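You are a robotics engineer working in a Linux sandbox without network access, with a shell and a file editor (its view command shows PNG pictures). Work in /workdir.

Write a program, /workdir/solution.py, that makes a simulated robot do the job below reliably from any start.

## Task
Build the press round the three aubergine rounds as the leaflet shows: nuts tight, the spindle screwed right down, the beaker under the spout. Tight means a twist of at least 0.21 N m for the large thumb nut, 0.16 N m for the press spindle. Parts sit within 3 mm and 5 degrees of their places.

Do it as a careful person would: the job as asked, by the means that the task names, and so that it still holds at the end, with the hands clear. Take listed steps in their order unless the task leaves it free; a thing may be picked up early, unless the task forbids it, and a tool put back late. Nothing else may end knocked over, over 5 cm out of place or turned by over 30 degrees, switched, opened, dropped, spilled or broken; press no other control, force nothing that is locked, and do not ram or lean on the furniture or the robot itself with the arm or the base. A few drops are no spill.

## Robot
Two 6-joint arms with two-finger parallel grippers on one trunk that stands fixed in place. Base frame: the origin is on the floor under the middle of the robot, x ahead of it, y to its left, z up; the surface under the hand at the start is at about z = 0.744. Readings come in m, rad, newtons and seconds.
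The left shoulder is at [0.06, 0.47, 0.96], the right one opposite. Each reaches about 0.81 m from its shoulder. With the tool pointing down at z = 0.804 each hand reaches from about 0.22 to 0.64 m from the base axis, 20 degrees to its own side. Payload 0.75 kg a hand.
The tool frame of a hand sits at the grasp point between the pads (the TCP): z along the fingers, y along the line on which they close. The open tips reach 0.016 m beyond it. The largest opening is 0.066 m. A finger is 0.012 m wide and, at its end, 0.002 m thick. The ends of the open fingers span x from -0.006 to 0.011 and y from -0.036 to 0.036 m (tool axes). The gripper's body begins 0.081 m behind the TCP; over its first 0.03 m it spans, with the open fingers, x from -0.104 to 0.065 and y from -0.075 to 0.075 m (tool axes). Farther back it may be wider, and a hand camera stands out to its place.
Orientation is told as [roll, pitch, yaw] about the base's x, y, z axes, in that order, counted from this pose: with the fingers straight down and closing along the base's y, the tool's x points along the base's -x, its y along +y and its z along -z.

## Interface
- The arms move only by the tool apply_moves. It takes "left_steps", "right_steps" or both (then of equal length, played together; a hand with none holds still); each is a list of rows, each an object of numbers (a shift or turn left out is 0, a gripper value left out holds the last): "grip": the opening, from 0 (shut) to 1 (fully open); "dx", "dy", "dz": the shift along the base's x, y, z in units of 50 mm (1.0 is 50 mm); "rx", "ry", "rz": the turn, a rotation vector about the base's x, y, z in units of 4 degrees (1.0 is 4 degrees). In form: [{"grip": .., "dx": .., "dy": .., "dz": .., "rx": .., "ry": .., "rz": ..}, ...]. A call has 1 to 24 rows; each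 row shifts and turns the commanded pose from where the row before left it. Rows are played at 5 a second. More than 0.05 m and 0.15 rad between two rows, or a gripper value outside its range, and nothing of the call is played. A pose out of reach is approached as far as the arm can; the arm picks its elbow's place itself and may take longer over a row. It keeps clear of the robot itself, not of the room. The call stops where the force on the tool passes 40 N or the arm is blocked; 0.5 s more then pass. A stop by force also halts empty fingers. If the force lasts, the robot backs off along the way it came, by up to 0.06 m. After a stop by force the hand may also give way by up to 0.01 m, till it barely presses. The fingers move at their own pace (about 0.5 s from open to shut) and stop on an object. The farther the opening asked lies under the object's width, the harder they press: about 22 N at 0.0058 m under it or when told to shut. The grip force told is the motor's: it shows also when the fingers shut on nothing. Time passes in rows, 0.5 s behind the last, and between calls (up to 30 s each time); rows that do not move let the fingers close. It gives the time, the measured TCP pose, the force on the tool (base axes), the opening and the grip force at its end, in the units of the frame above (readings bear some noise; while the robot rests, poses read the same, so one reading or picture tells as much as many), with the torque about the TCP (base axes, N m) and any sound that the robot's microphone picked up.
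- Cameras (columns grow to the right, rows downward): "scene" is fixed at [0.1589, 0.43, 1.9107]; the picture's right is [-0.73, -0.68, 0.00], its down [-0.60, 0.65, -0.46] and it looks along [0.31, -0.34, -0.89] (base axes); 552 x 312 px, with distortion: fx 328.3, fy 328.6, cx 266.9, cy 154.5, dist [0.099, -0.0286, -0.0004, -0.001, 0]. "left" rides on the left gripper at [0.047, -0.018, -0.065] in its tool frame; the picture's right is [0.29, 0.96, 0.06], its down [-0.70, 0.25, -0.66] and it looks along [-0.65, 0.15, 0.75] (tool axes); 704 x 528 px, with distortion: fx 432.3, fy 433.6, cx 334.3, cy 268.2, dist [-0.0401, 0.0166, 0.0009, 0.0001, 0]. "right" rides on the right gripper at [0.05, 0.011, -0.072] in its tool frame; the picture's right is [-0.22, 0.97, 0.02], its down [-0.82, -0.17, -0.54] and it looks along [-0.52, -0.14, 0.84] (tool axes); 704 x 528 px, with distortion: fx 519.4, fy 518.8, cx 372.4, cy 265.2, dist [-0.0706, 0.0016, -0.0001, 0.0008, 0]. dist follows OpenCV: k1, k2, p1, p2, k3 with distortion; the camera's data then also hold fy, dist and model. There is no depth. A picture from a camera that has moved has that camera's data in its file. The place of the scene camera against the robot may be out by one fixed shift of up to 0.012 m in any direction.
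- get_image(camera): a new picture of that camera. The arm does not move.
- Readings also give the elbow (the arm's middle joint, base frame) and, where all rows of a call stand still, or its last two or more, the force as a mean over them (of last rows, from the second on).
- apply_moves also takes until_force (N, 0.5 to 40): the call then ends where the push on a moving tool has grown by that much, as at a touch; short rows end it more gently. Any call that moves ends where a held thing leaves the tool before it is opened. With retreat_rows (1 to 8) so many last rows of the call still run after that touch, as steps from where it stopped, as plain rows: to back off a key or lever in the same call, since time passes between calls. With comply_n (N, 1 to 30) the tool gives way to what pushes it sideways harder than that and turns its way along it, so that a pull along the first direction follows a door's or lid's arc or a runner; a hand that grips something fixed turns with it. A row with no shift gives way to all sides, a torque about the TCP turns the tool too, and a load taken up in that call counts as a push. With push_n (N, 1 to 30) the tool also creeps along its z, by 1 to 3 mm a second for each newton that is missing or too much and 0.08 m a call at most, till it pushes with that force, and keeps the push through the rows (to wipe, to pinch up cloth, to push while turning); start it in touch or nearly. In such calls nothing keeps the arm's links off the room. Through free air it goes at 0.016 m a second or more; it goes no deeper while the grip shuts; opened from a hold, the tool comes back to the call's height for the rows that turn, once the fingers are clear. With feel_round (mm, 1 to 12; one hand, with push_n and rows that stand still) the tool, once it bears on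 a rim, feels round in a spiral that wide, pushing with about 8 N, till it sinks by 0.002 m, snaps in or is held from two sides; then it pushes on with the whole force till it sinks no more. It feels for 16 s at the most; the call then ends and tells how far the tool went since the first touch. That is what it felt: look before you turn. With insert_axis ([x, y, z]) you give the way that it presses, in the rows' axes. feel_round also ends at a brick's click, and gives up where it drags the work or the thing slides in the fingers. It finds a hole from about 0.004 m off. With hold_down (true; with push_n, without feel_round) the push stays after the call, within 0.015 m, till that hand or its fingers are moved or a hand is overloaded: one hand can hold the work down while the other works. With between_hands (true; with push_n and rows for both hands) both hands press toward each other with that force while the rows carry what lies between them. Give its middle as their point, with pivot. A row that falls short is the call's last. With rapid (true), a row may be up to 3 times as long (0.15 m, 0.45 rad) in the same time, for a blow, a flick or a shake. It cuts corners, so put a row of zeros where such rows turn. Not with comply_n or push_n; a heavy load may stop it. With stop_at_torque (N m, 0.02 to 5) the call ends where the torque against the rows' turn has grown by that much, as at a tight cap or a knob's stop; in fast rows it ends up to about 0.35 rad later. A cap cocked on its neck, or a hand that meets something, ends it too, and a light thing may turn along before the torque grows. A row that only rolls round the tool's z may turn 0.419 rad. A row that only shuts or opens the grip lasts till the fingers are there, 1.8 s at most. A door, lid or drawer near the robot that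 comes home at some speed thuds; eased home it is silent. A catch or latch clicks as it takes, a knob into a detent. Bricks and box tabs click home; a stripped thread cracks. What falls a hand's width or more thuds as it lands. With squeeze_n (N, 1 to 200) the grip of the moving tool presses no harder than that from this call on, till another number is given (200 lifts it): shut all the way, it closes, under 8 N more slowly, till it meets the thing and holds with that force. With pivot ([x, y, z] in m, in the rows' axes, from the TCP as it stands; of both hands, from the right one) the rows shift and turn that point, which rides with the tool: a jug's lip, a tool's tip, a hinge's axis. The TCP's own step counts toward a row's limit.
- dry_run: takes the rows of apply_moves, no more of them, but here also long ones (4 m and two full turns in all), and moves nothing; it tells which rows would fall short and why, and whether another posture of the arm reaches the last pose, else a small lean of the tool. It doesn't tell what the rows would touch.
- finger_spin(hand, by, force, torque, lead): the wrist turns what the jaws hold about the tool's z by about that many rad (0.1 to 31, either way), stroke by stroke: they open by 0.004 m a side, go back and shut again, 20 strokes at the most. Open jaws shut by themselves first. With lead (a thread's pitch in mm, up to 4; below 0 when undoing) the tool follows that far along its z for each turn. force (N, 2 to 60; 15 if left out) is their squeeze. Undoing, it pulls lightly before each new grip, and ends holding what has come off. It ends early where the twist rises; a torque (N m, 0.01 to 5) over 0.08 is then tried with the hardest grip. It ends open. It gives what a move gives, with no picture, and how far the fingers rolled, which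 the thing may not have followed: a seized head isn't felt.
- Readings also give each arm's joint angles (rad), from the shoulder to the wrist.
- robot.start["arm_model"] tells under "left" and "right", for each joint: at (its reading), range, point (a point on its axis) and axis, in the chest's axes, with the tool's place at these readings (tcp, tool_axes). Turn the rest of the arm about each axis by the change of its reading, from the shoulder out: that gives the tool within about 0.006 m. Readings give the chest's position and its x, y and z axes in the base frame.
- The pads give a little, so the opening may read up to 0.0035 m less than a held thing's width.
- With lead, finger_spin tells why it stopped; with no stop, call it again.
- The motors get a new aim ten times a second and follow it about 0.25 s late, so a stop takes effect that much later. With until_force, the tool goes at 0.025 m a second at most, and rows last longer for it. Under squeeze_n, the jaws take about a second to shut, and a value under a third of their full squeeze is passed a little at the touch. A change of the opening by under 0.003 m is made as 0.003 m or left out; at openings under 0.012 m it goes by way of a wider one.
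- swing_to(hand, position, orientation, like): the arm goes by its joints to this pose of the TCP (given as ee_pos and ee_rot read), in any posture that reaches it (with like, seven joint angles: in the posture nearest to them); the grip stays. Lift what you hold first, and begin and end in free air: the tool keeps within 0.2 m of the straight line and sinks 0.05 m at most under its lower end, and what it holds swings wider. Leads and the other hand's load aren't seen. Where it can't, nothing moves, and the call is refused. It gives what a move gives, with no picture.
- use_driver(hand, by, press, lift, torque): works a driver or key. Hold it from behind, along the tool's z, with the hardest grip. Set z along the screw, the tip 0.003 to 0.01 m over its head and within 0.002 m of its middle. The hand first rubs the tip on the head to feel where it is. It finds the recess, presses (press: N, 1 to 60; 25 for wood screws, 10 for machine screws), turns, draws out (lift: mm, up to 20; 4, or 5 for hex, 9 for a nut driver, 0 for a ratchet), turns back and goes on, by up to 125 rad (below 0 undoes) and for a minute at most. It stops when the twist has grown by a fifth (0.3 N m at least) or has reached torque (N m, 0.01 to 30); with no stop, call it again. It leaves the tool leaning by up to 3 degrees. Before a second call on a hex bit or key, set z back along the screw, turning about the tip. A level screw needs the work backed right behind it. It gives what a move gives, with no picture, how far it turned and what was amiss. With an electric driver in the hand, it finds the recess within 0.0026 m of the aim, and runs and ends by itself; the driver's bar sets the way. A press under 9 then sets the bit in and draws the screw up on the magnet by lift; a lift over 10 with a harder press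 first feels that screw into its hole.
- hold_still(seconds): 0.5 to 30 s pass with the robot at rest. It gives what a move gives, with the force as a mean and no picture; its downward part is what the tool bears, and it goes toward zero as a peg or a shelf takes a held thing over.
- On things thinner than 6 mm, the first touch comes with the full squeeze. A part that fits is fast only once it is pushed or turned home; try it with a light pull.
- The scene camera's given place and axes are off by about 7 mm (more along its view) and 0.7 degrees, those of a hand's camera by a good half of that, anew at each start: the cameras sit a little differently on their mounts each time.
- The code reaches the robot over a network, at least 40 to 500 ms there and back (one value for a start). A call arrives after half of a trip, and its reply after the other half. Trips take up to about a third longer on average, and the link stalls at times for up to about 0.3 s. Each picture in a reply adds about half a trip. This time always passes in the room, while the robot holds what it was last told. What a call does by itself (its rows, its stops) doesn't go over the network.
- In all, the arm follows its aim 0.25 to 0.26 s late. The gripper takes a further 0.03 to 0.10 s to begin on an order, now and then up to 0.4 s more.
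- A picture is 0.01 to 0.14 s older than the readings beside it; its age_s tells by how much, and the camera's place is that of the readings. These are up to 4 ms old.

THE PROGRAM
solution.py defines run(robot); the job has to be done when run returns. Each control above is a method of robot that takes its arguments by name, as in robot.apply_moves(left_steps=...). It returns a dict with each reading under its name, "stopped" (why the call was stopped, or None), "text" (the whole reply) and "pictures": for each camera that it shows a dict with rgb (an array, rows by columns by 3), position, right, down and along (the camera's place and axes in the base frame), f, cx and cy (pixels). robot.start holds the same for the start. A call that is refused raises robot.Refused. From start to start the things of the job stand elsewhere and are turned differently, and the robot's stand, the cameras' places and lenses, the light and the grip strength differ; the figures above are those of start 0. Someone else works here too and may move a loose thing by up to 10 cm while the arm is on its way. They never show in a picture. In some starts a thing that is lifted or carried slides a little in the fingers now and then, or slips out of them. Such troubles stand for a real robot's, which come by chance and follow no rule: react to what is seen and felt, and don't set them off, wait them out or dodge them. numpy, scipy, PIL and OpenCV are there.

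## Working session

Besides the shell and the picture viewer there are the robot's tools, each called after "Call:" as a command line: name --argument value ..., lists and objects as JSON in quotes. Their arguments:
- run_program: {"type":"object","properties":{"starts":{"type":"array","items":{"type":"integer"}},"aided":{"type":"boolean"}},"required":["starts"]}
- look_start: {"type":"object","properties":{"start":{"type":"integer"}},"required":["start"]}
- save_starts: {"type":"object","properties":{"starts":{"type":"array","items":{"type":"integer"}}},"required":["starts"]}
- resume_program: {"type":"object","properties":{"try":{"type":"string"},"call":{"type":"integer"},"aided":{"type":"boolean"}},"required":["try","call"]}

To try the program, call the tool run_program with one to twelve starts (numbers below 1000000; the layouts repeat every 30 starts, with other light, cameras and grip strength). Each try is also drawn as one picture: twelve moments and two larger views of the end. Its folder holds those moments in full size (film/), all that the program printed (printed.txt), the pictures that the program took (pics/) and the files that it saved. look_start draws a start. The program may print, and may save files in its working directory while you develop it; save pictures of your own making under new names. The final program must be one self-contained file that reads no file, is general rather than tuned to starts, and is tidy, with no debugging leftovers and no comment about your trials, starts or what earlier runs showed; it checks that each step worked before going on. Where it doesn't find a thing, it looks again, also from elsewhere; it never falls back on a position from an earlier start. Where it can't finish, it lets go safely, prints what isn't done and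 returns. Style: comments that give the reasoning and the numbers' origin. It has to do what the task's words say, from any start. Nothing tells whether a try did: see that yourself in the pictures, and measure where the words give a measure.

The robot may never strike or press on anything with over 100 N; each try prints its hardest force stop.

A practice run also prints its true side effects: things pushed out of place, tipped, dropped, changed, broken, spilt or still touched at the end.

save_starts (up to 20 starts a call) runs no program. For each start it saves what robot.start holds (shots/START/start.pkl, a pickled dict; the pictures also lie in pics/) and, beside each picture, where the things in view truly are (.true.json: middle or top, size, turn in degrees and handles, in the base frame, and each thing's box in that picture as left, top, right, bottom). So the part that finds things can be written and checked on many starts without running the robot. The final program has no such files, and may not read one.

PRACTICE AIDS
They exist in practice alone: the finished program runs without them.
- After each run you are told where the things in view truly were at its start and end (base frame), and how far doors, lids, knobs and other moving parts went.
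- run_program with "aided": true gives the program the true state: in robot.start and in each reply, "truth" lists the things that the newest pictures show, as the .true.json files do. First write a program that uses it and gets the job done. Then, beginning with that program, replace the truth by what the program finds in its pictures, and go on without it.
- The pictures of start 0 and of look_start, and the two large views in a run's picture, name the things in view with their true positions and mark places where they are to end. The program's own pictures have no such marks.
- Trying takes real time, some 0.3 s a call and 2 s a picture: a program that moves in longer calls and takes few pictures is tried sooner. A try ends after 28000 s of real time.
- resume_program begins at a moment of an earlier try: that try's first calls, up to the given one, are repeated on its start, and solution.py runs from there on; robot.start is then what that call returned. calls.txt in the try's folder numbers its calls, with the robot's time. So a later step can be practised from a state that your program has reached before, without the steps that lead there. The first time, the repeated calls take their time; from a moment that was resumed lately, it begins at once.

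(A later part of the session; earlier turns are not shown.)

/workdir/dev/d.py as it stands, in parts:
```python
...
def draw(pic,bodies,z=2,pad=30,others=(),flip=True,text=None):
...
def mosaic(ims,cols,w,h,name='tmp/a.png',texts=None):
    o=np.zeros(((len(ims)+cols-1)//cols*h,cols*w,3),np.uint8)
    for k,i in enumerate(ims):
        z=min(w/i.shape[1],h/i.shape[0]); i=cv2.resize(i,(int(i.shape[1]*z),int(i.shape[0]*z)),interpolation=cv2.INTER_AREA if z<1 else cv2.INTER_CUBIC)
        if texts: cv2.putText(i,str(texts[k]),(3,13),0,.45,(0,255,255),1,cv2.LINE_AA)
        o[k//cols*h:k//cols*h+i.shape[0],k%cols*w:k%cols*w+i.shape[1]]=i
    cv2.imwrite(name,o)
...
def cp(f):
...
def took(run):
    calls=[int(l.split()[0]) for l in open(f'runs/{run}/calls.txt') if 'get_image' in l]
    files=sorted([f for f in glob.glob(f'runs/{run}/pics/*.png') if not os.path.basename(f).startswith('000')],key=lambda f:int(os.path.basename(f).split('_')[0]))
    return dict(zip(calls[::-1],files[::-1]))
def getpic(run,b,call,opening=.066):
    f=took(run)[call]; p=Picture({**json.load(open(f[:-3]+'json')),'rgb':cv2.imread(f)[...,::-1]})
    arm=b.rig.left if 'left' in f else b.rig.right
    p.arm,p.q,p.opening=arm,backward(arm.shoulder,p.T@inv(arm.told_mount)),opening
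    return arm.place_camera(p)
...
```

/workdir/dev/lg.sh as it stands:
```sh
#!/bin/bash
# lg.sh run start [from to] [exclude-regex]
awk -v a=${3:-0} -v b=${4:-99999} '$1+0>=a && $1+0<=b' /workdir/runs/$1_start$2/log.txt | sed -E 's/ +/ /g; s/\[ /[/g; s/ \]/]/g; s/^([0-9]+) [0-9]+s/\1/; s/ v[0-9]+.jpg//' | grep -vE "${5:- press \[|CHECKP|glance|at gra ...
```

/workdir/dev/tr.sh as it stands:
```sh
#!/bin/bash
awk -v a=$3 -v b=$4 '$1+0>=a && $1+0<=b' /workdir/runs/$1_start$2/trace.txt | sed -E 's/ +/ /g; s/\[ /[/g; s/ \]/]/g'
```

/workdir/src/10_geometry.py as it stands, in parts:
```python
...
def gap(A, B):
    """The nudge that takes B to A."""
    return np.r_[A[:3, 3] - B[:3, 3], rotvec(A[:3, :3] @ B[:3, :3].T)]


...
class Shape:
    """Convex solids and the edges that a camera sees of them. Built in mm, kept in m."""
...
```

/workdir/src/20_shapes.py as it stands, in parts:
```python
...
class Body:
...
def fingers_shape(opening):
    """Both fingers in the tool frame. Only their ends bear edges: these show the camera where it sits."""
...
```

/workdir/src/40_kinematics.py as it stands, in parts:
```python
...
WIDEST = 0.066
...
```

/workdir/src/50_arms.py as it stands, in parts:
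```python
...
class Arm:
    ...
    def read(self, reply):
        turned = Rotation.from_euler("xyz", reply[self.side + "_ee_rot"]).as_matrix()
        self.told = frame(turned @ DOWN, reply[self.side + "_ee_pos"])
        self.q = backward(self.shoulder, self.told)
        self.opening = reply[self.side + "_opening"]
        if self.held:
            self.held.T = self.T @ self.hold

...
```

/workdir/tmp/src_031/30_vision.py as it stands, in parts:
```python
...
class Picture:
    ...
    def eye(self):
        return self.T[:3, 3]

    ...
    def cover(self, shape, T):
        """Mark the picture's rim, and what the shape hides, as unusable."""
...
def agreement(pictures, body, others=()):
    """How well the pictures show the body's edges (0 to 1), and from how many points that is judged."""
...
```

```bash
cd /workdir; W=200 dev/lg.sh 040 66 0 165 'CHECKP|glance' | cut -c1-220 | tail -40; ls runs/040_start66 | head -50 | tr '\n' ' '; cat dev/th.py dev/vw.py
```

```text
34 calibrated 0.929 [0.62 0.62 0.62 0.57 0.61 0.63 0.62 0.63 0.63 0.66 0.58 0.6 0.65 0.65] [0.54 0.02 0.76] 
34 calibrated 0.929 [0.62 0.62 0.62 0.56 0.61 0.63 0.62 0.63 0.63 0.66 0.58 0.6 0.66 0.65] [0.54 0.02 0.76] 
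34 calibrated 0.929 [0.62 0.62 0.62 0.56 0.61 0.63 0.62 0.63 0.63 0.66 0.58 0.6 0.66 0.65] [0.54 0.02 0.76] 
34 NEXT find the parts 
60 board [-1.16 -2. 0.03 0.07 0.02 -2.82] 
60 crossbar [1.18 1.16 1.13 0.5 0.47 0.45 0.36 0.35 0.34 0.33 0.33 0.27] 
60 stave [1. 0.94 0.9 0.89 0.84 0.82 0.81 0.77 0.39 0.36 0.35 0.34 0.33 0.32 0.3 0.29 0.28 0.27 0.25 0.22] 
60 spindle [1.05 1.01 0.77 0.57 0.52 0.48 0.47 0.46 0.46 0.44 0.43 0.43 0.42 0.42 0.4 0.39 0.39 0.36] 
60 thumb nut [0.91 0.88 0.87 0.86 0.85 0.84 0.84 0.76 0.75 0.7 0.69 0.68 0.65 0.65 0.63 0.59 0.58 0.57 0.57 0.57 0.56 0.53 0.5 0.5 0.49 0.41 0.41 0.4] 
86 board [4.08 1.32 0.04 0.04 -0. 8.06] 
86 hoop [1.04 0.43 0.34 0.33 0.32 0.3] 
86 pressing plate [0.8 0.58 0.55 0.48 0.45 0.41] 
86 aubergine round [1.04 1.01 0.95 0.69 0.44 0.41 0.41 0.33 0.31 0.31] 
86 beaker [1.1 0.58 0.46 0.42 0.4 0.36] 
86 sleeve [0.83 0.74 0.54 0.51 0.48 0.47 0.43 0.42 0.38 0.37 0.35 0.34] 
86 NEXT build the press 
86 work places [216.13 116.1 17.13] 
86 NEXT draw the press nearer 
89 handhold left [-0.12 -0.7 -0.71] 0.262 [1.17 -0.74 -1.93 1.29 -0.75 -6.71] 
92 handhold right [-0.13 0.75 -0.64] 0.184 [0.6 -1.1 1.82 -5.05 -5.52 0.77] 
95 slid [-102.35 21.09 -0. -54.23 23.68 -0.] [-109.83 19.99 0.04 -56.87 26.55 0.04] [([20.2, -6.1, -6.0], 0.0145), ([19.9, 12.2, -5.1], 0.0145)] 
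96 slid [-109.35 21.7 -0. -55.76 25.61 -0.] [-109.83 19.99 0.04 -56.87 26.55 0.04] [([19.6, -4.4, -6.9], 0.0145), ([9.5, 3.5, -6.2], 0.0145)] 
97 slid [-109.33 21.69 -0. -55.64 25.5 -0.] [-109.83 19.99 0.04 -56.87 26.55 0.04] [([-15.9, 8.1, 3.5], 0.0145), ([-13.8, -5.4, 0.8], 0.0145)] 
107 press [1.12 -6.67 0.02 -0.01 0.01 -33.96] [0.13 0.69] [-0.05 0.42 -0.92 0.61 2.8 -3.39] [0.04 -0.37 -2.48 -0.43 1.05 3.57] 
107 NEXT check the board 
107 board moved [-3.8 -2.59 -0.01 -0.01 -0. -4.48] 
136 board [76.46 -18.67 0.04 0.06 0.05 -305.67] 
136 crossbar [1.19 1.18 1.15 0.47 0.46 0.46 0.38 0.37 0.35 0.33 0.31 0.28] 
136 stave [1.02 0.94 0.91 0.88 0.86 0.86 0.76 0.76 0.35 0.34 0.33 0.28 0.28 0.27 0.27 0.27 0.27 0.23 0.22 0.21] 
136 spindle [1.05 0.97 0.73 0.54 0.52 0.47 0.46 0.45 0.44 0.44 0.44 0.43 0.43 0.42 0.41 0.4 0.39 0.39] 
136 thumb nut [0.97 0.94 0.92 0.9 0.9 0.88 0.87 0.78 0.76 0.74 0.69 0.67 0.66 0.64 0.63 0.63 0.62 0.6 0.59 0.58 0.58 0.55 0.55 0.53 0.5 0.49 0.49 0.4] 
162 board [82.01 -15.52 0.06 0.03 0.03 -295.58] 
162 hoop [1.07 0.41 0.34 0.31 0.3 0.29] 
162 pressing plate [0.81 0.58 0.53 0.48 0.43 0.32] 
162 aubergine round [1.06 1.04 1.04 0.68 0.43 0.38 0.35 0.31 0.31 0.25] 
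162 beaker [1.12 0.58 0.43 0.4 0.36 0.35] 
162 sleeve [0.83 0.75 0.59 0.48 0.44 0.43 0.42 0.4 0.39 0.38 0.36 0.34] 
162 NEXT fit aubergine round 
calls.txt cp_02.pkl cp_24.pkl cp_25.pkl cp_26.pkl cp_end.pkl cp_survey.pkl film film.png log.txt pics printed.txt solution.py trace.txt truth.txt v0166.jpg v0186.jpg v0191.jpg v0206.jpg v0218.jpg v0222.jpg v0234.jpg v0238.jpg #!/usr/bin/env python
# th.py run start name from to : changes in truth
import sys,numpy as np
run,s,name,a,b=sys.argv[1:6]; seen=[]; tol=float(sys.argv[6]) if len(sys.argv)>6 else 1.5
for l in open(f'/workdir/runs/{run}_start{s}/truth.txt'):
    n,d=l.split(' ',1)
    if name not in d or int(n)>int(b) or int(n)<int(a)-15: continue
    d=eval(d); k=np.r_[np.array(d['centre'])*1000,d.get('tilt',0)]
    if not any(abs(k-o).max()<tol for o in seen):
        seen.append(k)
        if int(n)>=int(a): print(n,d['name'].split()[-1],d['centre'],'yaw',d.get('yaw'),'tilt',d.get('tilt'))
#!/usr/bin/env python
# vw.py run start:call ... -> tmp/a.png
import sys,cv2,numpy as np
run=sys.argv[1]; ims=[]
for a in sys.argv[2:]:
    s,n=a.split(':'); im=cv2.imread(f'/workdir/runs/{run}_start{s}/v{int(n):04d}.jpg')
    for k in range(im.shape[1]//704):
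        i=im[:,k*704:k*704+704].copy(); cv2.putText(i,a,(5,25),0,.8,(0,255,255),2); ims.append(i)
c=3 if len(ims)>4 or len(ims)==3 else 2
ims+=[ims[0]*0]*(-len(ims)%c)
o=np.vstack([np.hstack(ims[i:i+c]) for i in range(0,len(ims),c)]); z=min(1,1500/o.shape[1])
cv2.imwrite('/workdir/tmp/a.png',cv2.resize(o,None,fx=z,fy=z,interpolation=cv2.INTER_AREA))
```

```bash
cd /workdir; python dev/vw.py 040 66:166 66:191; python dev/th.py 040 66 "round" 0 250;python dev/th.py 040 66 "slice" 0 250; grep -o "'name': '[^']*'" runs/040_start66/truth.txt | sort | uniq -c
```

```text
1 round [0.432, -0.163, 0.758] yaw -76.0 tilt 0
1 round [0.459, -0.218, 0.758] yaw -92.0 tilt 0
1 round [0.455, -0.301, 0.758] yaw -92.0 tilt 0
95 round [0.429, -0.162, 0.758] yaw -76.0 tilt 0
95 round [0.455, -0.217, 0.758] yaw -92.0 tilt 0
95 round [0.452, -0.3, 0.758] yaw -92.0 tilt 0
195 round [0.431, -0.16, 0.764] yaw -75.0 tilt 15
197 round [0.43, -0.161, 0.763] yaw -76.0 tilt 13
198 round [0.425, -0.165, 0.758] yaw -76.0 tilt 1
199 round [0.422, -0.167, 0.758] yaw -75.0 tilt 0
243 round [0.423, -0.167, 0.76] yaw -75.0 tilt 5
244 round [0.423, -0.166, 0.761] yaw -75.0 tilt 8
245 round [0.418, -0.17, 0.758] yaw -75.0 tilt 0
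    744 'name': 'aubergine round'
    496 'name': 'post sleeve'
    248 'name': 'press crossbar'
    248 'name': 'press hoop'
   1984 'name': 'press stave'
    248 'name': 'pressing plate'
```

View /workdir/tmp/a.png

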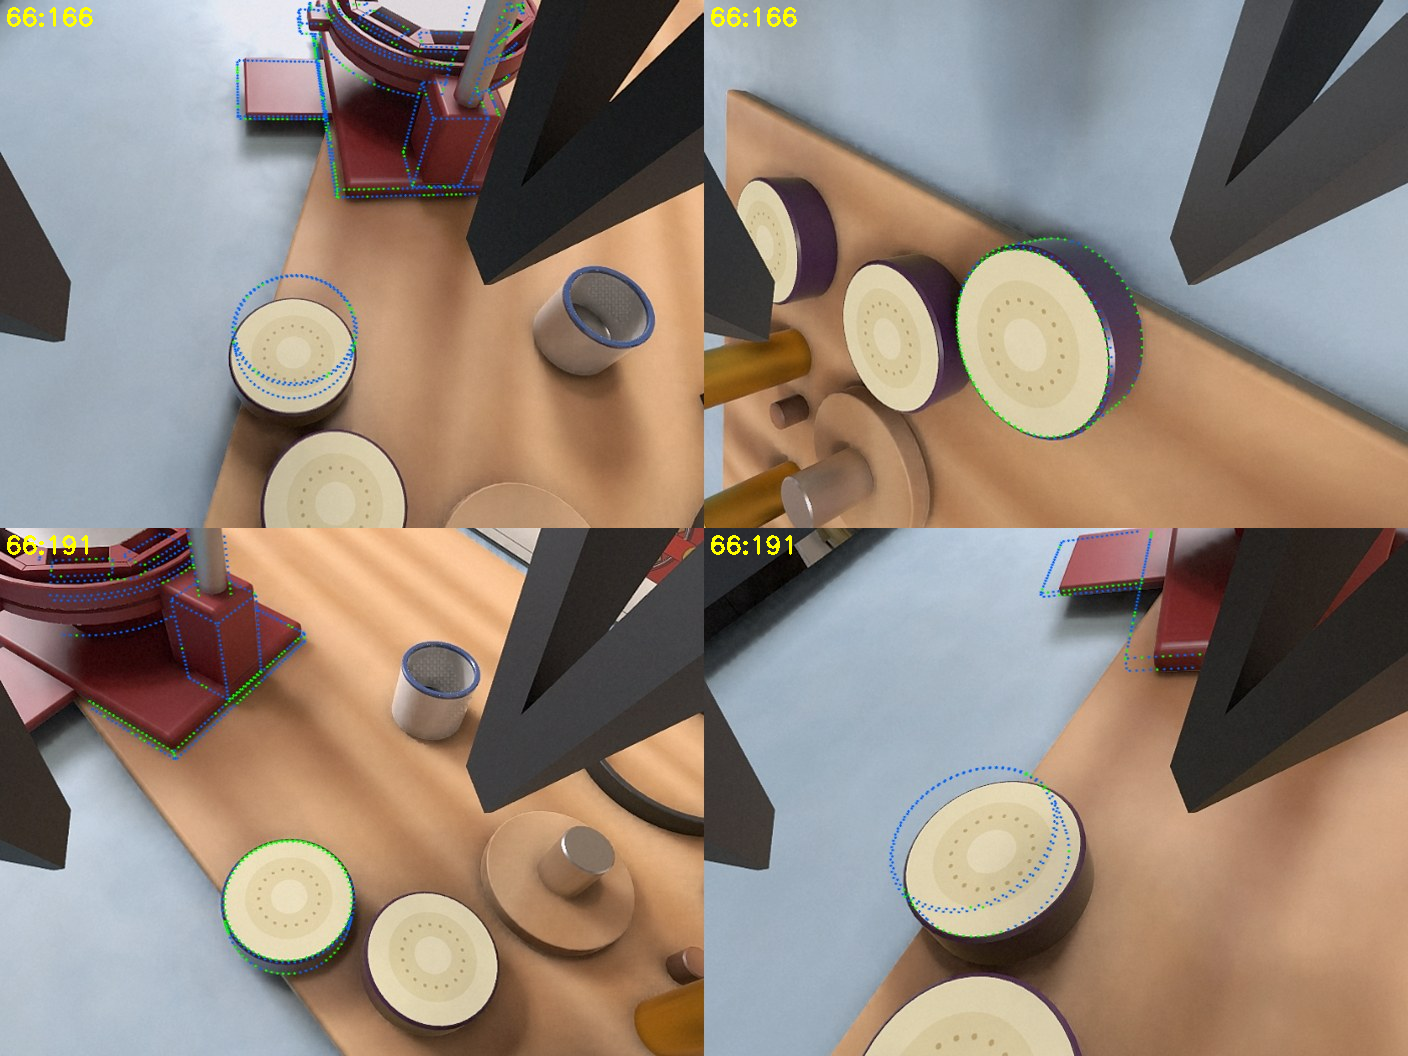

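```bash
cd /workdir; cat dev/d.py | cut -c1-200; cat dev/h.py | cut -c1-220
```

```text
# dev: load all of src into this namespace, plus drawing and shape fitting helpers
import glob,pickle,json,sys,time,os
for _f in sorted(glob.glob('/workdir/src/*.py')): exec(compile(open(_f).read(),_f,'exec'))
np.set_printoptions(precision=4,suppress=True,linewidth=200)
os.system('rm -f tmp/a.png')
def toolpose(r,h): return frame(Rotation.from_euler('xyz',r[h+'_ee_rot']).as_matrix()@np.diag([-1.,1,-1]),r[h+'_ee_pos'])
def draw(pic,bodies,z=2,pad=30,others=(),flip=True,text=None):
    im=cv2.resize(pic.rgb[...,::-1],None,fx=z,fy=z,interpolation=cv2.INTER_CUBIC); us=[np.zeros((0,2))]
    im=(255*(im/255.)**.75).astype(np.uint8)
    for b in bodies:
        o=Outline(pic,b,[*bodies,*others]); us.append(o.pixels)
        if not len(o.pixels): continue
        off,w=pic.nearest_edges(o.pixels,o.normals,3)
        for p,of,ww in zip(o.pixels,off,w): cv2.circle(im,tuple(np.round(((p+.5)*z-.5)*8).astype(int)),6,(0,255,0) if ww>0 and abs(of)<1 else (255,100,0),-1,cv2.LINE_AA,3)
    u=np.vstack(us)
    if pad and len(u):
        a=np.maximum(u.min(0)-pad,0).astype(int)*z; b=(u.max(0)+pad).astype(int)*z; im=im[a[1]:b[1],a[0]:b[0]]
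    im=im[::-1,::-1].copy() if flip else im
    return im
def mosaic(ims,cols,w,h,name='tmp/a.png',texts=None):
    o=np.zeros(((len(ims)+cols-1)//cols*h,cols*w,3),np.uint8)
    for k,i in enumerate(ims):
        z=min(w/i.shape[1],h/i.shape[0]); i=cv2.resize(i,(int(i.shape[1]*z),int(i.shape[0]*z)),interpolation=cv2.INTER_AREA if z<1 else cv2.INTER_CUBIC)
        if texts: cv2.putText(i,str(texts[k]),(3,13),0,.45,(0,255,255),1,cv2.LINE_AA)
        o[k//cols*h:k//cols*h+i.shape[0],k%cols*w:k%cols*w+i.shape[1]]=i
    cv2.imwrite(name,o)
_count=Shape.count
def shapefit(build,par,views,reaches,fixed=(),sig=3.,quiet=False):
    """views: (picture, body, prior T, doubt, build args, others); shape parameters (mm) are shared"""
    from types import SimpleNamespace as NS
    names=[k for k in par if k not in fixed]; p0=dict(par); m=len(names)
    for K in reaches:
        cache={}
        def shapes(args):
            if args not in cache:
                rec=[]; Shape.count=lambda s,l:(rec.append(_count(s,l)),rec[-1])[1]
                out=[build(NS(**par),*args)]
                for k in names:
                    it=iter(rec); Shape.count=lambda s,l:next(it)
                    out.append(build(NS(**{**par,k:par[k]+.01}),*args))
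                Shape.count=_count; cache[args]=out
            return cache[args]
        H=np.eye(m)/sig**2; g=np.array([p0[k]-par[k] for k in names])/sig**2; back=[]; good=[]
        for pics,b,T0,sp,args,others in views:
            sh=shapes(args); b.shape=sh[0]; L=[]
            for pic in (pics if isinstance(pics,list) else [pics]):
                o=Outline(pic,b,others)
                if len(o.points)<5: continue
                eye=put(inv(b.T),pic.eye); P=put(b.T,sh[0].edges(eye)[0])
                from scipy.spatial import cKDTree
                idx=cKDTree(P).query(o.points)[1]
                off,w=pic.nearest_edges(o.pixels,o.normals,K); good.append(np.mean((w>0)&(abs(off)<1)))
                w=w*o.weight/(1+(off/(K*.4))**2)**2
                A=np.array([((pic.pixels(put(b.T,a.edges(eye)[0][idx]))-o.pixels)*o.normals).sum(1)/.01 for a in sh[1:]]).reshape(m,len(idx)).T
                A[abs(A)>60]=0
                L.append((A,np.einsum('nkp,np->nk',pic.pixel_rates(o.points,b.T[:3,3]),o.normals),w,off))
            if not L: continue
            A,B,w,off=map(np.concatenate,zip(*L))
            S=np.linalg.inv(sp@sp.T); Hb=np.linalg.inv(B.T@(B*w[:,None])+S); gb=B.T@(w*off)+S@gap(T0,b.T); C=A.T@(B*w[:,None])
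            H+=A.T@(A*w[:,None])-C@Hb@C.T; g+=A.T@(w*off)-C@Hb@gb; back.append((b,Hb,gb,C))
        x=np.linalg.solve(H,g) if m else np.zeros(0)
        for j,k in enumerate(names): par[k]+=x[j]
        for b,Hb,gb,C in back: b.T=nudged(b.T,Hb@(gb-C.T@x))
    if m and not quiet:
        sd=np.sqrt(np.diag(np.linalg.inv(H))); print(', '.join(f'{k}={par[k]:.2f}'+(f'(~{sd[j]:.1f})' if sd[j]>.25 else '') for j,k in enumerate(names)))
    return np.array(good)
def mkpic(d):
    T=d['T']; p=Picture(dict(rgb=cv2.imdecode(d['png'],1),f=d['focal'][0],fy=d['focal'][1],cx=d['centre'][0],cy=d['centre'][1],dist=d['dist'],right=T[:3,0],down=T[:3,1],along=T[:3,2],position=T[:3,3])
    p.cover(fingers_shape(d['opening']),d['tool']); p.side=d['side']; return p
def survey(n,run='014'):
    S=pickle.load(open(f'runs/{run}_start{n}/survey.pkl','rb')); S['P']=[mkpic(d) for d in S['pics']]; return S
def truth(n):
    out={}
    for f in glob.glob(f'shots/{n}/pics/*.true.json'):
        for t in json.load(open(f))['things']: out[(t['name'],tuple(t['centre']))]=t
    return list(out.values())
def ortho(P,z,x=(.35,.85),y=(-.5,.65),res=.0007):
    G=np.stack(np.meshgrid(np.arange(x[1],x[0],-res),np.arange(y[1],y[0],-res),[z],indexing='ij'),-1)[:,:,0]
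    out=np.zeros((*G.shape[:2],3),np.uint8); best=np.zeros(G.shape[:2])
    for p in P:
        u=p.pixels(G); w=unit(p.eye-G)[...,2]*p.free[p.cells(u)]; r=cv2.remap(p.rgb,u.astype(np.float32),None,cv2.INTER_LINEAR)
        m=w>best; out[m]=r[m]; best[m]=w[m]
    return out[...,::-1].copy()
def crops(P,pt,r,k=3,size=300):
    out=[]
    ring=np.array(pt)+r*.7*np.r_[np.eye(3),-np.eye(3),[[0,0,0]]]
    for p in sorted([p for p in P if p.shows(ring).sum()>=6],key=lambda p:norm(p.eye-pt)/p.K[0,0])[:k]:
        u=p.pixels(np.array(pt)); z=size/2/(r*p.K[0,0]/norm(p.eye-pt))
        im=cv2.warpAffine(p.rgb[...,::-1],np.array([[-z,0,size/2+z*u[0]],[0,-z,size/2+z*u[1]]]),(size,size),flags=cv2.INTER_CUBIC)
        out.append((255*(im/255.)**.7).astype(np.uint8))
    return out
def layout(n):
    T=truth(n); s=max([t['size'] for t in T if 'hoop' in t['name']][0])/.2
    r=sorted([t for t in T if 'round' in t['name']],key=lambda t:t['centre'][1])[0]
    R=turn(UP,(r['yaw']+90)*DEG); B=shift(*r['centre'][:2],r['foot_top_z'][0])@R@shift(.089*s,.357*s)
    return s,B,T
def note(*a,show=None): print(*a)
class _U(pickle.Unpickler):
    def persistent_load(s,k): return globals()[k]
def cp(f):
    n,b=_U(open(f if f.endswith('pkl') else 'runs/%s/cp_%s.pkl'%tuple(f.split('/')),'rb')).load(); s=b.board.shape.mm/MM
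    new={k.name:k for k in leaflet(s)}; b.kinds=list(new.values()); b.press.shape=base_shape(s); b.board.shape=board_shape(s)
    if any(k in f for k in ('019_','020_')):
        for o in (b.press,b.board): o.T=shift(z=-1.9*s*MM)@o.T
        for p in b.parts:
            if p.place is not None: p.place=shift(z=1.9*s*MM)@p.place
            elif p not in (b.rig.left.held,b.rig.right.held): p.T=shift(z=-1.2*MM)@p.T
        if hasattr(b,'pl'): b.pl=shift(z=1.9*s*MM)@b.pl
    for p in b.parts: p.kind=new[p.kind.name]; p.shape=p.kind.shape; p.missed=[]
    return b
def took(run):
    calls=[int(l.split()[0]) for l in open(f'runs/{run}/calls.txt') if 'get_image' in l]
    files=sorted([f for f in glob.glob(f'runs/{run}/pics/*.png') if not os.path.basename(f).startswith('000')],key=lambda f:int(os.path.basename(f).split('_')[0]))
    return dict(zip(calls[::-1],files[::-1]))
def getpic(run,b,call,opening=.066):
    f=took(run)[call]; p=Picture({**json.load(open(f[:-3]+'json')),'rgb':cv2.imread(f)[...,::-1]})
    arm=b.rig.left if 'left' in f else b.rig.right
    p.arm,p.q,p.opening=arm,backward(arm.shoulder,p.T@inv(arm.told_mount)),opening
    return arm.place_camera(p)
RUNS={int(f.split('start')[1])%30:f[5:] for r in ('024','025','026','027','028','029','030') for f in glob.glob(f'runs/{r}_start*')}
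def pictures(n):
    run=RUNS[n]; b=cp(run+'/survey'); last=[int(l.split()[0]) for l in open(f'runs/{run}/log.txt') if 'CHECKPOINT survey' in l][0]
    return b,[getpic(run,b,x) for x in sorted(took(run)) if x<=last]
Partial=Builder
# ---- dev harness
import pickle,time,traceback,os
LOG=open('log.txt','w'); CALLS=[0]; T0=time.time(); SHOWN=[0]
np.set_printoptions(precision=2,suppress=True,linewidth=250)
def _f(a):
    if isinstance(a,(float,np.floating)): return f'{a:.3f}'
    if isinstance(a,list) and a and isinstance(a[0],(float,np.floating)): return str(np.array(a))
    return str(a)
def note(*a,show=None):
    tag=''
    if show:
        pics,bodies,others=show; ims=[]
        for p in pics:
            im=(255*(p.rgb[...,::-1]/255.)**.8).astype(np.uint8).copy()
            for b in bodies:
                o=Outline(p,b,[*bodies,*others])
                if not len(o.pixels): continue
                off,w=p.nearest_edges(o.pixels,o.normals,3)
                for u,of,ww in zip(o.pixels,off,w): cv2.circle(im,tuple(np.round(u*8).astype(int)),5,(0,255,0) if ww>0 and abs(of)<1 else (255,100,0),-1,cv2.LINE_AA,3)
            ims.append(im[::-1,::-1])
        tag=f'v{CALLS[0]:04d}.jpg'; cv2.imwrite(tag,np.hstack(ims),[1,88])
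    print(f'{CALLS[0]} {time.time()-T0:.0f}s',*map(_f,a),tag,file=LOG,flush=True)
TRACE=open('trace.txt','w')
def trace(arm,path,touching,through):
    r=arm.rig.reply
    print(CALLS[0],f"{r['clock']:.0f}",arm.side[0],len(path),'T' if touching else 'F',int(through),gap(arm.T,arm.true_pose(path[-1]))*1000,'dq',(arm.q-path[-1])*1000,'way',arm.way.astype(int),'q',arm.q,'F',r[arm.side+'_c
class Counted:
    def __init__(s,r): s.r=r; s.start=r.start; s.Refused=r.Refused
    def __getattr__(s,k):
        if k.startswith('__'): raise AttributeError(k)
        def f(**a):
            out=getattr(s.r,k)(**a); CALLS[0]+=1
            if out.get('stopped'): note('STOP',out['stopped'])
            t=out.get('text','')
            for l in t.split('\n'):
                if 'sound' in l.lower() or 'heard' in l.lower(): note('SOUND',l[:200])
            if out.get('truth'):
                for t in out['truth']: print(CALLS[0],t,file=TR,flush=True)
            return out
        return f
    def __reduce__(s): return (int,(0,))
TR=open('truth.txt','w')
class _P(pickle.Pickler):
    def persistent_id(s,o):
        if isinstance(o,type) and globals().get(o.__name__) is o and o.__module__==Body.__module__: return o.__name__
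class _U(pickle.Unpickler):
    def persistent_load(s,k): return globals()[k]
def save(b,name):
    _P(open(f'cp_{name}.pkl','wb')).dump((CALLS[0],b)); note('CHECKPOINT',name)
def checkpoint(b): save(b,'survey' if b.steps and b.steps[0][0]=='build the press' else f'{len(b.steps):02d}'); note('NEXT',b.steps[:1] and b.steps[0][0])
def load(robot,f):
    CALLS[0],b=_U(open(f,'rb')).load(); b.rig.robot=Counted(robot); s=b.board.shape.mm/MM
    new={k.name:k for k in leaflet(s)}; b.kinds=list(new.values()); b.press.shape=base_shape(s); b.board.shape=board_shape(s)
    if any(k in f for k in ('019_','020_')):
        for o in (b.press,b.board): o.T=shift(z=-1.9*s*MM)@o.T
        for p in b.parts:
            if p.place is not None: p.place=shift(z=1.9*s*MM)@p.place
            elif p not in (b.rig.left.held,b.rig.right.held): p.T=shift(z=-1.2*MM)@p.T
        if hasattr(b,'pl'): b.pl=shift(z=1.9*s*MM)@b.pl
    for p in b.parts: p.kind=new[p.kind.name]; p.shape=p.kind.shape; p.missed=[]
    b.steps=[tuple(new[a.name] if isinstance(a,Kind) else a for a in st) for st in b.steps]
    return b
```

```bash
cd /workdir; cat src/30_vision.py
```

```text
# ---------------------------------------------------------------- pictures

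WAYS = 8                    # edges are sorted into so many directions
SPREADS = (7, 3, 1)         # px by which an edge may miss, from the rough search to the fine one
UNSEEN = 0.2                # what an edge scores where the camera can't tell


def doubled_slopes(image):
    """The squared slope with its angle doubled, so that the colours add up whichever side is the brighter."""
    gx, gy = (cv2.Sobel(image, -1, *order, scale=1 / 8) for order in ((1, 0), (0, 1)))
    parts = [cv2.transform(part, np.ones((1, 3), np.float32)) for part in (gx * gx - gy * gy, 2 * gx * gy)]
    return cv2.GaussianBlur(cv2.merge(parts), (0, 0), 0.7)


class Picture:
    """A picture with the lens's distortion taken out, and the camera's pose T."""

    def __init__(self, data):
        rgb = np.asarray(data["rgb"], np.uint8)
        self.K = np.array([[data["f"], 0, data["cx"]], [0, data.get("fy", data["f"]), data["cy"]], [0, 0, 1]])
        lens = np.array(data.get("dist", np.zeros(5)), float)
        maps = cv2.initUndistortRectifyMap(self.K, lens, None, self.K, rgb.shape[1::-1], cv2.CV_32FC1)
        self.rgb = cv2.remap(rgb, *maps, cv2.INTER_CUBIC, borderMode=cv2.BORDER_REPLICATE)
        u, _, vt = np.linalg.svd(np.c_[data["right"], data["down"], data["along"]])
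        self.T = frame(u @ vt, data["position"])
        self.screens = []       # what stood in the way when it was taken, and has moved since
        self.cover(Shape(), self.T)

    @property
    def eye(self):
        return self.T[:3, 3]

    def pixels(self, points):
        Q = (points - self.eye) @ self.T[:3, :3]
        return Q[..., :2] / np.maximum(Q[..., 2:], 1 * MM) * self.K.diagonal()[:2] + self.K[:2, 2]

    def pixel_rates(self, points, origin):
        """How the points' pixels move as they are nudged about origin: n x 6 x 2."""
        moves = np.concatenate([np.broadcast_to(np.eye(3), (len(points), 3, 3)),
                                np.cross(np.eye(3), (points - origin)[:, None])], 1)
        return (self.pixels(points[:, None] + 1e-6 * moves) - self.pixels(points)[:, None]) / 1e-6

    def cells(self, pixels):
        rows, columns = self.free.shape
        return (np.clip(pixels[..., 1] + 0.5, 0, rows - 1).astype(np.int32),
                np.clip(pixels[..., 0] + 0.5, 0, columns - 1).astype(np.int32))

    def shows(self, points):
        return self.free[self.cells(self.pixels(points))] > 0

    def cover(self, shape, T):
        """Mark the picture's rim, and what the shape hides, as unusable."""
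        self.free = np.pad(np.ones(np.subtract(self.rgb.shape[:2], 6), np.uint8), 3)
        for corners in shape.corners:
            P = put(T, corners)
            P = np.concatenate([P + (P[:, None] - P) * k for k in np.linspace(0, 0.5, 6)]).reshape(-1, 3)
            hull = cv2.convexHull(np.clip(self.pixels(P), -9000, 9000).astype(np.int32))
            cv2.fillConvexPoly(self.free, hull, 0)
            cv2.polylines(self.free, [hull], True, 0, 9)

    @property
    @lru_cache(13)
    def smooth(self):
        return cv2.GaussianBlur(self.rgb.astype(np.float32), (0, 0), 0.7)

    @property
    @lru_cache(1)
    def slopes(self):
        """Size and direction of the colour's change at each pixel."""
        a, b = cv2.split(doubled_slopes(self.smooth))
        return np.sqrt(np.hypot(a, b)), np.arctan2(b, a) / 2

    @cached_property
    def grain(self):
        """The slope that noise alone gives: most of a picture is plain."""
        return max(0.5, float(np.percentile(self.slopes[0][::4, ::4], 40)))

    @cached_property
    def light(self):
        return float(np.median(self.rgb.max(2)[self.free > 0]))

    @property
    @lru_cache(13)
    def edge_maps(self):
        """For each spread and direction: how clear an edge there is near each pixel, of 255."""
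        size, angle = self.slopes
        y, x = np.indices(size.shape, np.float32)
        clear = 255 * self.free * size ** 2 / (size ** 2 + (3.5 * self.grain) ** 2)
        for way in (1, -1):
            clear *= size >= cv2.remap(size, x + way * np.cos(angle), y + way * np.sin(angle), cv2.INTER_LINEAR)
        at = clear > 40
        thin = np.zeros((WAYS, *size.shape), np.uint8)
        for k in range(WAYS):
            thin[k][at] = clear[at] * np.clip(2 - 1.7 * abs(wrap(angle[at] * WAYS / np.pi - k, WAYS)), 0, 1)
        maps = []
        for spread in SPREADS:
            disc = cv2.getStructuringElement(cv2.MORPH_ELLIPSE, (2 * spread + 1,) * 2)
            wide = np.array([cv2.GaussianBlur(cv2.dilate(m, disc), (0, 0), 0.2 + 0.45 * spread) for m in thin])
            # In clutter, edges run every way and prove little.
            clutter = (wide.sum(0, np.uint16) // (2 * WAYS)).astype(np.uint8)
            wide = np.where(self.free, wide - np.minimum(wide, clutter), np.uint8(255 * UNSEEN))
            maps.append(wide[:, ::2, ::2].copy() if spread > 1 else wide)
        return maps

    def nearest_edges(self, pixels, normals, reach):
        """For each pixel: how far along its normal the likeliest edge lies, and how clear it is."""
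        steps = np.arange(-reach - 2, reach + 3)
        line = (pixels[:, None] + normals[:, None] * steps[:, None]).astype(np.float32)
        along = np.float32(normals[:, None, ::-1] * [1, -1])
        colours = sum(cv2.remap(self.smooth, line + along * k, None, cv2.INTER_LINEAR) for k in (-2, 0, 2)) / 3
        slope = norm(colours[:, 2:] - colours[:, :-2]) / 2 / self.grain
        slope *= cv2.remap(self.free, line[:, 1:-1], None, cv2.INTER_NEAREST)
        a, b, c = slope[:, :-2], slope[:, 1:-1], slope[:, 2:]
        offsets = steps[2:-2] + np.clip((a - c) / (2 * a - 4 * b + 2 * c - 1e-6), -0.5, 0.5)
        clear = ((b > a) & (b >= c) & (a * c > 0) & (b > 2)) * b / (b + 6)
        best = np.arange(len(pixels)), (clear * np.exp(-(offsets / reach) ** 2)).argmax(1)
        return offsets[best], clear[best]


class Outline:
    """The edges of a body that a picture should show, if the body is where it is thought to be."""

    def __init__(self, picture, body, others=()):
        eye = put(inv(body.T), picture.eye)
        P, T, weight = body.shape.edges(eye)
        points = put(body.T, P)
        seen = np.flatnonzero((weight > 0) & picture.shows(points))
        lifted = P[seen] + unit(eye - P[seen]) * 2 * body.shape.rows[seen, 12:13]
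        seen = seen[~body.shape.hides(lifted, eye, -0.8 * MM)]
        for other in (*others, *picture.screens):
            if other is not body and len(seen):
                there = inv(other.T)
                seen = seen[~other.shape.hides(put(there, points[seen]), put(there, picture.eye), 0.3 * MM)]
        self.picture = picture
        self.points, self.weight = points[seen], weight[seen]
        self.share = self.weight.sum() / (weight.sum() + 1e-9)
        self.pixels = picture.pixels(self.points)
        self.along = picture.pixels(self.points + T[seen] @ body.T[:3, :3].T * body.shape.step * MM) - self.pixels
        self.normals = unit(self.along)[:, ::-1] * [1, -1]
        # Points that crowd within a few pixels tell the same thing.
        self.weight = self.weight * np.minimum(norm(self.along) / 4, 1)
        self.ways = np.round(heading(self.normals.T) * WAYS / np.pi).astype(int) % WAYS

    def clearness(self, pixels, level):
        rows, columns = (index >> int(SPREADS[level] > 1) for index in self.picture.cells(pixels))
        return self.picture.edge_maps[level][self.ways, rows, columns]

    def scores(self, pixels, level):
        return self.clearness(pixels, level) @ np.float32(self.weight) / 255

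    def blot_out(self):
        """Have the picture ignore these edges, so that they aren't taken for another thing's."""
        strokes = np.stack([self.pixels - self.along, self.pixels + self.along], 1)
        cv2.polylines(self.picture.free, np.round(strokes).astype(np.int32), False, 0, 5)

    def thin_out(self, most):
        keep = slice(None, None, len(self.points) // most + 1)
        self.points, self.weight = self.points[keep], self.weight[keep] * keep.step
        self.pixels, self.normals, self.ways = self.pixels[keep], self.normals[keep], self.ways[keep]
        return self


def doubt(shifts, turns, axes=np.eye(3), lever=(0, 0, 0)):
    """A root of a pose's covariance, from mm and degrees; lever leads from the point it turns about to its origin."""
    sizes = np.r_[np.broadcast_to(shifts, 3) * MM, np.broadcast_to(turns, 3) * DEG]
    root = np.kron(np.eye(2), axes[:3, :3]) * sizes
    root[:3, 3:] = np.cross(root[3:, 3:].T, lever).T
    return root


def either(a, b):
    """The doubt that two doubts add up to."""
    return np.linalg.cholesky(a @ a.T + b @ b.T)


def crosswise(ways, weights):
    """Edges, given by their doubled directions, in two groups: along their main direction, and across it.

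    Both have to show, or any straight line would pass for a long part.
    """
    along = (ways * np.conj((ways * weights).sum())).real > 0
    return along, ~along


def agreement(pictures, body, others=()):
    """How well the pictures show the body's edges (0 to 1), and from how many points that is judged."""
    sums, counts = np.zeros((2, 2))
    for picture in pictures:
        outline = Outline(picture, body, others)
        groups = np.array(crosswise(np.exp(2j * heading(outline.normals.T)), outline.weight)) * outline.weight
        sums += groups @ outline.clearness(outline.pixels, -1) / 255
        counts += groups.sum(1)
    return np.sqrt(np.prod((sums + 1.5 * UNSEEN) / (counts + 2))), counts.sum()


def search(pictures, body, spread, others=(), tries=1500):
    """Move the body to the pose within its doubt whose edges show best: many tries, of which the best breed."""
    outlines = [Outline(picture, body, others).thin_out(260) for picture in pictures]
    count = sum(o.weight.sum() for o in outlines)
    if count < 5:
        return
    rates = [np.einsum("nkp,kj->jnp", o.picture.pixel_rates(o.points, body.T[:3, 3]), spread).reshape(6, -1)
             for o in outlines]
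    stacked = np.hstack(rates)
    moved = 2 * stacked @ stacked.T / stacked.shape[1]
    random = np.random.default_rng(0)
    x = random.normal(size=(tries, 6))
    for level, px in ((0, 4), (0, 3), (1, 2), (1, 1.3), (1, 0.8), (2, 0.5), (2, 0.3)):
        score = sum(o.scores(np.float32(x @ J).reshape(len(x), -1, 2) + np.float32(o.pixels), level)
                    for o, J in zip(outlines, rates)) / count
        best = x[np.argsort(0.004 * (x * x).sum(1) - score)[:tries // 40]]
        step = np.linalg.cholesky(np.linalg.inv(3 * moved / px ** 2 + 6 * np.eye(6)))
        x = np.r_[best, np.repeat(best, 12, 0) + random.normal(size=(12 * len(best), 6)) @ step.T]
    body.T = nudged(body.T, spread @ best[0])


def refine(pictures, bodies, priors, others=(), reaches=(5, 4, 3, 2, 2)):
    """Fit edges by least squares. priors maps each picture or body that may move to (pose, doubt).

    Returns the information that the pictures gave, six rows for each of them.
    """
    slot = {mover: slice(6 * i, 6 * i + 6) for i, mover in enumerate(priors)}
    size = 6 * len(slot)
    for reach in reaches:
        J, offsets, weights = np.zeros((0, size)), np.zeros(0), np.zeros(0)
        for picture, body in itertools.product(pictures, bodies):
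            outline = Outline(picture, body, [*bodies, *others])
            if len(outline.points):
                offset, clear = picture.nearest_edges(outline.pixels, outline.normals, reach)
                rows = np.zeros((len(offset), size))
                for mover, sign in ((body, 1), (picture, -1)):
                    if mover in slot:
                        rates = picture.pixel_rates(outline.points, mover.T[:3, 3])
                        rows[:, slot[mover]] = sign * np.einsum("nkp,np->nk", rates, outline.normals)
                J, offsets, weights = np.r_[J, rows], np.r_[offsets, offset], np.r_[weights, clear * outline.weight]
        stiff, pull = np.zeros((size, size)), np.zeros(size)
        for mover, (T, spread) in priors.items():
            at = slot[mover]
            stiff[at, at] = np.linalg.inv(spread @ spread.T)
            pull[at] = stiff[at, at] @ gap(T, mover.T)
        x = np.zeros(size)
        for tolerance in (0.6 * reach, 0.45 * reach, 0.45 * reach):
            trust = weights / (1 + ((offsets - J @ x) / tolerance) ** 2) ** 2
            information = J.T @ (J * trust[:, None])
            x = np.linalg.solve(information + stiff, J.T @ (trust * offsets) + pull)
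        for mover in priors:
            mover.T = nudged(mover.T, x[slot[mover]])
    return information


def match(pictures, body, spread, others=(), tries=1500):
    """Find the body's pose within its doubt. Tells how well it then shows."""
    before = body.T
    search(pictures, body, spread, others, tries)
    refine(pictures, [body], {body: (before, spread)}, others, (3, 3, 2, 2))
    return agreement(pictures, body, others)[0]
```

```bash
cd /workdir; cat > dev/c1.py <<'E'
exec(open('dev/d.py').read())
np.set_printoptions(precision=1)
for r in ['040_start66','040_start64','040_start69','040_start70','040_start71','040_start74','040_start76','040_start83']:
    b=cp(r+'/survey')
    for a in b.rig.arms: print(r[-2:],a.side[0],a.faults*1000,gap(a.mount,a.told_mount)*1000)
E
python dev/c1.py; dev/tr.sh 040 66 97 107 | cut -c1-200;  dev/tr.sh 040 66 160 168 | cut -c1-200; dev/tr.sh 040 66 186 192 | cut -c1-200
```

```text
66 l [ -9.5  -1.7  -0.7  20.2  33.2 -27.1  -0.1   0.2   4.1  -0.2  -1.9  -1.5   0.3   0.   -0.9  -1.1   0.9  -0.2] [ 3.  -1.2  0.7  1.6  5.3  0.7]
66 r [-7.8 -0.9 -6.3 37.9 -1.  28.3  0.1 -0.2 -4.1 -2.6 -0.  -1.2 -1.8 -0.8  1.2  5.7 -6.5  0.2] [ 0.1  2.3 -1.8  1.4  1.4  0.1]
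64 l [-10.1   0.6  -0.5  51.7   0.4 -12.8   0.   -0.9  -0.    3.9  -3.2  -1.6  -0.1  -0.    0.   -6.7  -1.6  -0.1] [-3.1  1.3  4.3  0.1 -0.2 -6.9]
64 r [ 16.4   3.6  -0.5 -29.5 -30.7 -36.   -0.    0.9   0.   -4.1  -5.4   2.6  -0.    0.3   0.2  -1.5  -1.1  -0.2] [-0.6 -0.5  1.6 -8.5 -1.6  6.2]
69 l [-0.1 -4.  -4.7 12.8 35.5 16.5  0.1 -0.7 -0.2 -1.4  4.5 -0.  -0.3 -0.2  0.2 -3.6 -0.8  0.1] [ 3.8 -2.3 -1.5 -0.9 -0.1 -2.5]
69 r [ 12.9  -1.4  -2.  -25.6   2.8  32.1  -0.1   0.7   0.2   1.    1.2   2.1  -0.4   0.2   0.   -1.4  -4.2   0.2] [ 3.4  2.5 -0.8 -4.4 -0.5  1.8]
70 l [ 12.6  -1.1   2.9 -29.9  -7.1  45.4   0.1   0.5   0.5   0.2  -2.4   2.   -0.1   0.4  -0.2  -3.8   4.9   0.3] [-4.5  6.1  4.5  3.8 -4.1 -8.8]
70 r [  5.8  -0.2  -0.8  -3.  -27.1 -10.9  -0.1  -0.5  -0.5  -0.   -1.3   0.9  -0.3  -0.2   0.2   1.9  -2.6  -0.1] [ 6.1 -0.1 -3.8  5.   2.7 -5.3]
71 l [-9.  -1.4 -1.  21.3 10.4 12.5 -0.1  0.  -0.4  1.9 -0.9 -1.4 -0.4  0.   0.1  4.9 -0.9  0.1] [ 1.7  0.8 -2.2  2.5  1.4 -0.7]
71 r [-12.2  -2.    0.4  39.   23.9   9.3   0.1  -0.    0.4   2.1  -0.4  -2.   -0.2   0.1  -0.    2.4   2.3   0.1] [-0.  -2.3 -4.1 -3.3 -0.8  3.7]
74 l [ -1.8  -0.6  -3.9 -40.5 -57.   26.7  -0.1   0.2   0.2   1.3  -0.6  -0.3  -0.2   0.2   0.   -3.6  -0.7   0.2] [-0.9 -1.7  0.6 -1.4  0.6 -1.4]
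74 r [-10.6  -2.1  -0.6  -6.9   4.9  17.7   0.1  -0.2  -0.2   1.6   0.9  -1.7  -0.4  -0.    0.1   1.7  -2.3   0.1] [-0.   0.4 -0.4 -3.6 -3.1  5.5]
76 l [  5.4  -2.2   0.5  -8.3 -13.8   5.6  -0.    0.4   0.2  -1.6   0.3   0.9  -0.2   0.1   0.1   0.4  -5.1   0. ] [-8.6  1.7 11.5  0.   0.6 -3.4]
76 r [ -7.1  -1.9  -0.6  32.6 -21.9 -15.3   0.   -0.4  -0.2   3.3   0.2  -1.1  -0.3  -0.    0.2   2.2  -2.7  -0.1] [ 3.6 -0.5 -8.  -2.1  0.8  6.2]
83 l [-19.2   0.3  -1.9  54.   34.3  80.5  -0.1  -0.8  -0.3   7.   -0.9  -3.1  -0.   -0.1   0.2  -1.9   4.    0.5] [ 0.2 -1.3  0.2  2.3  6.2 -4.6]
83 r [  4.7   0.3   3.3 -19.6  40.7  -7.8   0.1   0.8   0.3  -1.5  -2.2   0.7  -0.3   0.2   0.2   4.7  -2.   -0. ] [ 0.6 -0.5  2.3 -3.   0.   3.6]
97 294 l 1 T 1 [0.02 -0.02 -0.84 0.61 3.76 -7.27] dq [1.05 5.67 -7.3 4.53 8.98 -0.67] way [1 1 -1 1 1 0] q [-0.47 0.6 1.63 -1.03 0.9 1.94] F [-15.9, 8.1, 3.5] [0.05, -0.15, 0.26] 14.5
97 294 r 1 T 1 [0.12 -0.11 -0.52 -1.59 4.75 -14.96] dq [1.17 -4.3 10.04 3.83 -12.23 7.94] way [-1 1 -1 0 1 -1] q [0.57 0.86 1.19 0.98 0.96 -1.74] F [-13.8, -5.4, 0.8] [0.04, -0.15, -0.41] 14.5
100 299 l 4 F 1 [2. -1.74 -1.05 -1.45 9.04 -0.94] dq [-0.35 13.02 -17.21 0.87 9.59 -9.09] way [1 -1 1 1 1 -1] q [-0.38 0.51 1.63 -0.96 1.02 1.9] F [10.5, -4.4, -6.2] [0.0, -0.18, 0.22] 42.6
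100 299 r 4 F 1 [-0.43 -0.28 -4.21 -1.99 7.82 -2.18] dq [-0.33 7.16 1.42 2.52 -1.11 -0.15] way [-1 -1 1 -1 1 -1] q [0.49 0.74 1.28 0.96 1.05 -1.76] F [16.0, 9.3, -5.4] [0.05, -0.19, -0.32] 42.3
101 304 l 21 F 1 [-0.43 -0.73 -0.92 2.81 -0.83 -4.06] dq [-4.43 -3.56 5.75 2.33 -3.95 -0.23] way [1 -1 1 1 1 -1] q [0.37 -0.44 1.96 -0.02 1.6 0.39] F [9.0, 2.7, 4.1] [0.16, -0.3, 0.01] 42.6
103 308 r 9 F 1 [-0.93 -0.42 2.92 6.16 1.46 -3.28] dq [-0.24 -8.29 3.97 5.01 0.49 1.04] way [1 -1 1 -1 -1 1] q [0.89 0.36 1.66 -0. 0.6 -0.78] F [11.0, 12.8, -1.1] [-0.29, 0.28, -0.01] 66.0
106 317 r 32 F 1 [-0.53 1.69 -1.7 2.38 -0.95 -1.07] dq [1.82 8.85 -10.91 -0.34 1.92 2.26] way [1 1 -1 -1 1 -1] q [1.3 0.9 0.79 -0.92 1.39 -1.95] F [-5.2, -20.8, -1.4] [0.25, 0.13, 0.2] 66.0
160 473 r 19 F 1 [-2.06 -0.81 1.86 -0.04 -5.51 -1.26] dq [0.21 -10.79 5.04 -2.96 0.39 2.5] way [-1 -1 1 -1 -1 1] q [0.24 -0.37 2.08 -0.03 0.73 2.75] F [11.8, 3.1, 4.4] [0.04, 0.14, 0.02] 66.0
162 480 r 24 F 1 [0.15 -0.36 -3.01 0.92 13.11 -0.84] dq [2.16 8.32 3.83 -3.82 0.42 2.65] way [-1 -1 -1 -1 1 -1] q [-0.36 -0.43 1.93 -0.04 1.66 -0.39] F [0.3, 0.0, -7.8] [-0.04, -0.4, -0.04] 66.0
163 495 r 17 F 1 [1.33 0.68 4.37 -3.23 0.93 4.39] dq [0.39 1.45 -17.84 -2.21 19.03 -3.24] way [1 1 -1 1 -1 -1] q [0.64 0.43 1.48 -0.04 1.24 -1.31] F [-11.0, -9.1, -0.8] [-0.2, 0.33, -0.07] 66.0
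165 501 r 22 F 1 [-2.29 -0.06 -2.59 0.36 7.38 3.54] dq [3.25 0.93 5.33 3.23 -6.55 1.93] way [1 1 -1 -1 -1 1] q [1.18 0.7 1.79 -1.29 1.14 -1.82] F [-4.7, -10.4, 5.7] [-0.15, -0.12, -0.28] 66.0
168 509 r 20 F 1 [-0.13 -0.78 0.24 -1.69 1.52 1.4] dq [-0.61 -1.95 3.31 -0.4 -0.32 -2.09] way [-1 1 1 -1 -1 1] q [0.97 0.83 1.27 -0.63 1.4 -0.95] F [3.1, 4.2, 4.1] [-0.28, 0.09, -0.19] 66.0
188 568 r 27 F 1 [-0.65 0.53 2.28 5.8 5.45 -4.61] dq [-1.7 -2.97 -3.34 8.5 6.91 -0.14] way [1 1 1 1 1 -1] q [0.69 0.4 1.54 -0.03 1.2 -0.37] F [3.2, 2.2, 4.8] [0.05, -0.12, -0.04] 66.0
190 572 r 14 F 1 [-0.69 -1.4 -1.76 -0.54 5.94 1.4] dq [-2.18 1.2 5.16 1.51 -0.46 -4.3] way [-1 1 -1 1 1 -1] q [0.59 0.91 0.93 0.11 1.64 -1.71] F [-20.4, -12.9, -0.8] [0.1, -0.39, 0.0] 66.0
```

```bash
cd /workdir; cat > dev/c2.py <<'E'
exec(open('dev/d.py').read())
np.set_printoptions(precision=1)
ims=[];tx=[]
for r in sys.argv[1:]:
    b=cp(r+'/survey')
    P=[getpic(r,b,c) for c in sorted(took(r)) if c<=34 and 'scene' not in took(r)[c]]
    for a in b.rig.arms:
        pics=[p for p in P if p.arm is a]
        v=a.view; f=Body(fingers_shape(WIDEST),np.eye(4)); v.cover(Shape(),np.eye(4))
        print(r,a.side,len(pics),agreement([v],f))
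        ims.append(draw(v,[f],z=1,pad=0)); tx.append(r+a.side)
mosaic(ims,2,704,528,texts=tx)
E
python dev/c2.py 040_start66
```

```text
040_start66 left 7 (np.float64(0.7102926866369804), np.float64(149.95244989117316))
040_start66 right 7 (np.float64(0.21724552143189882), np.float64(142.49689218507092))
```

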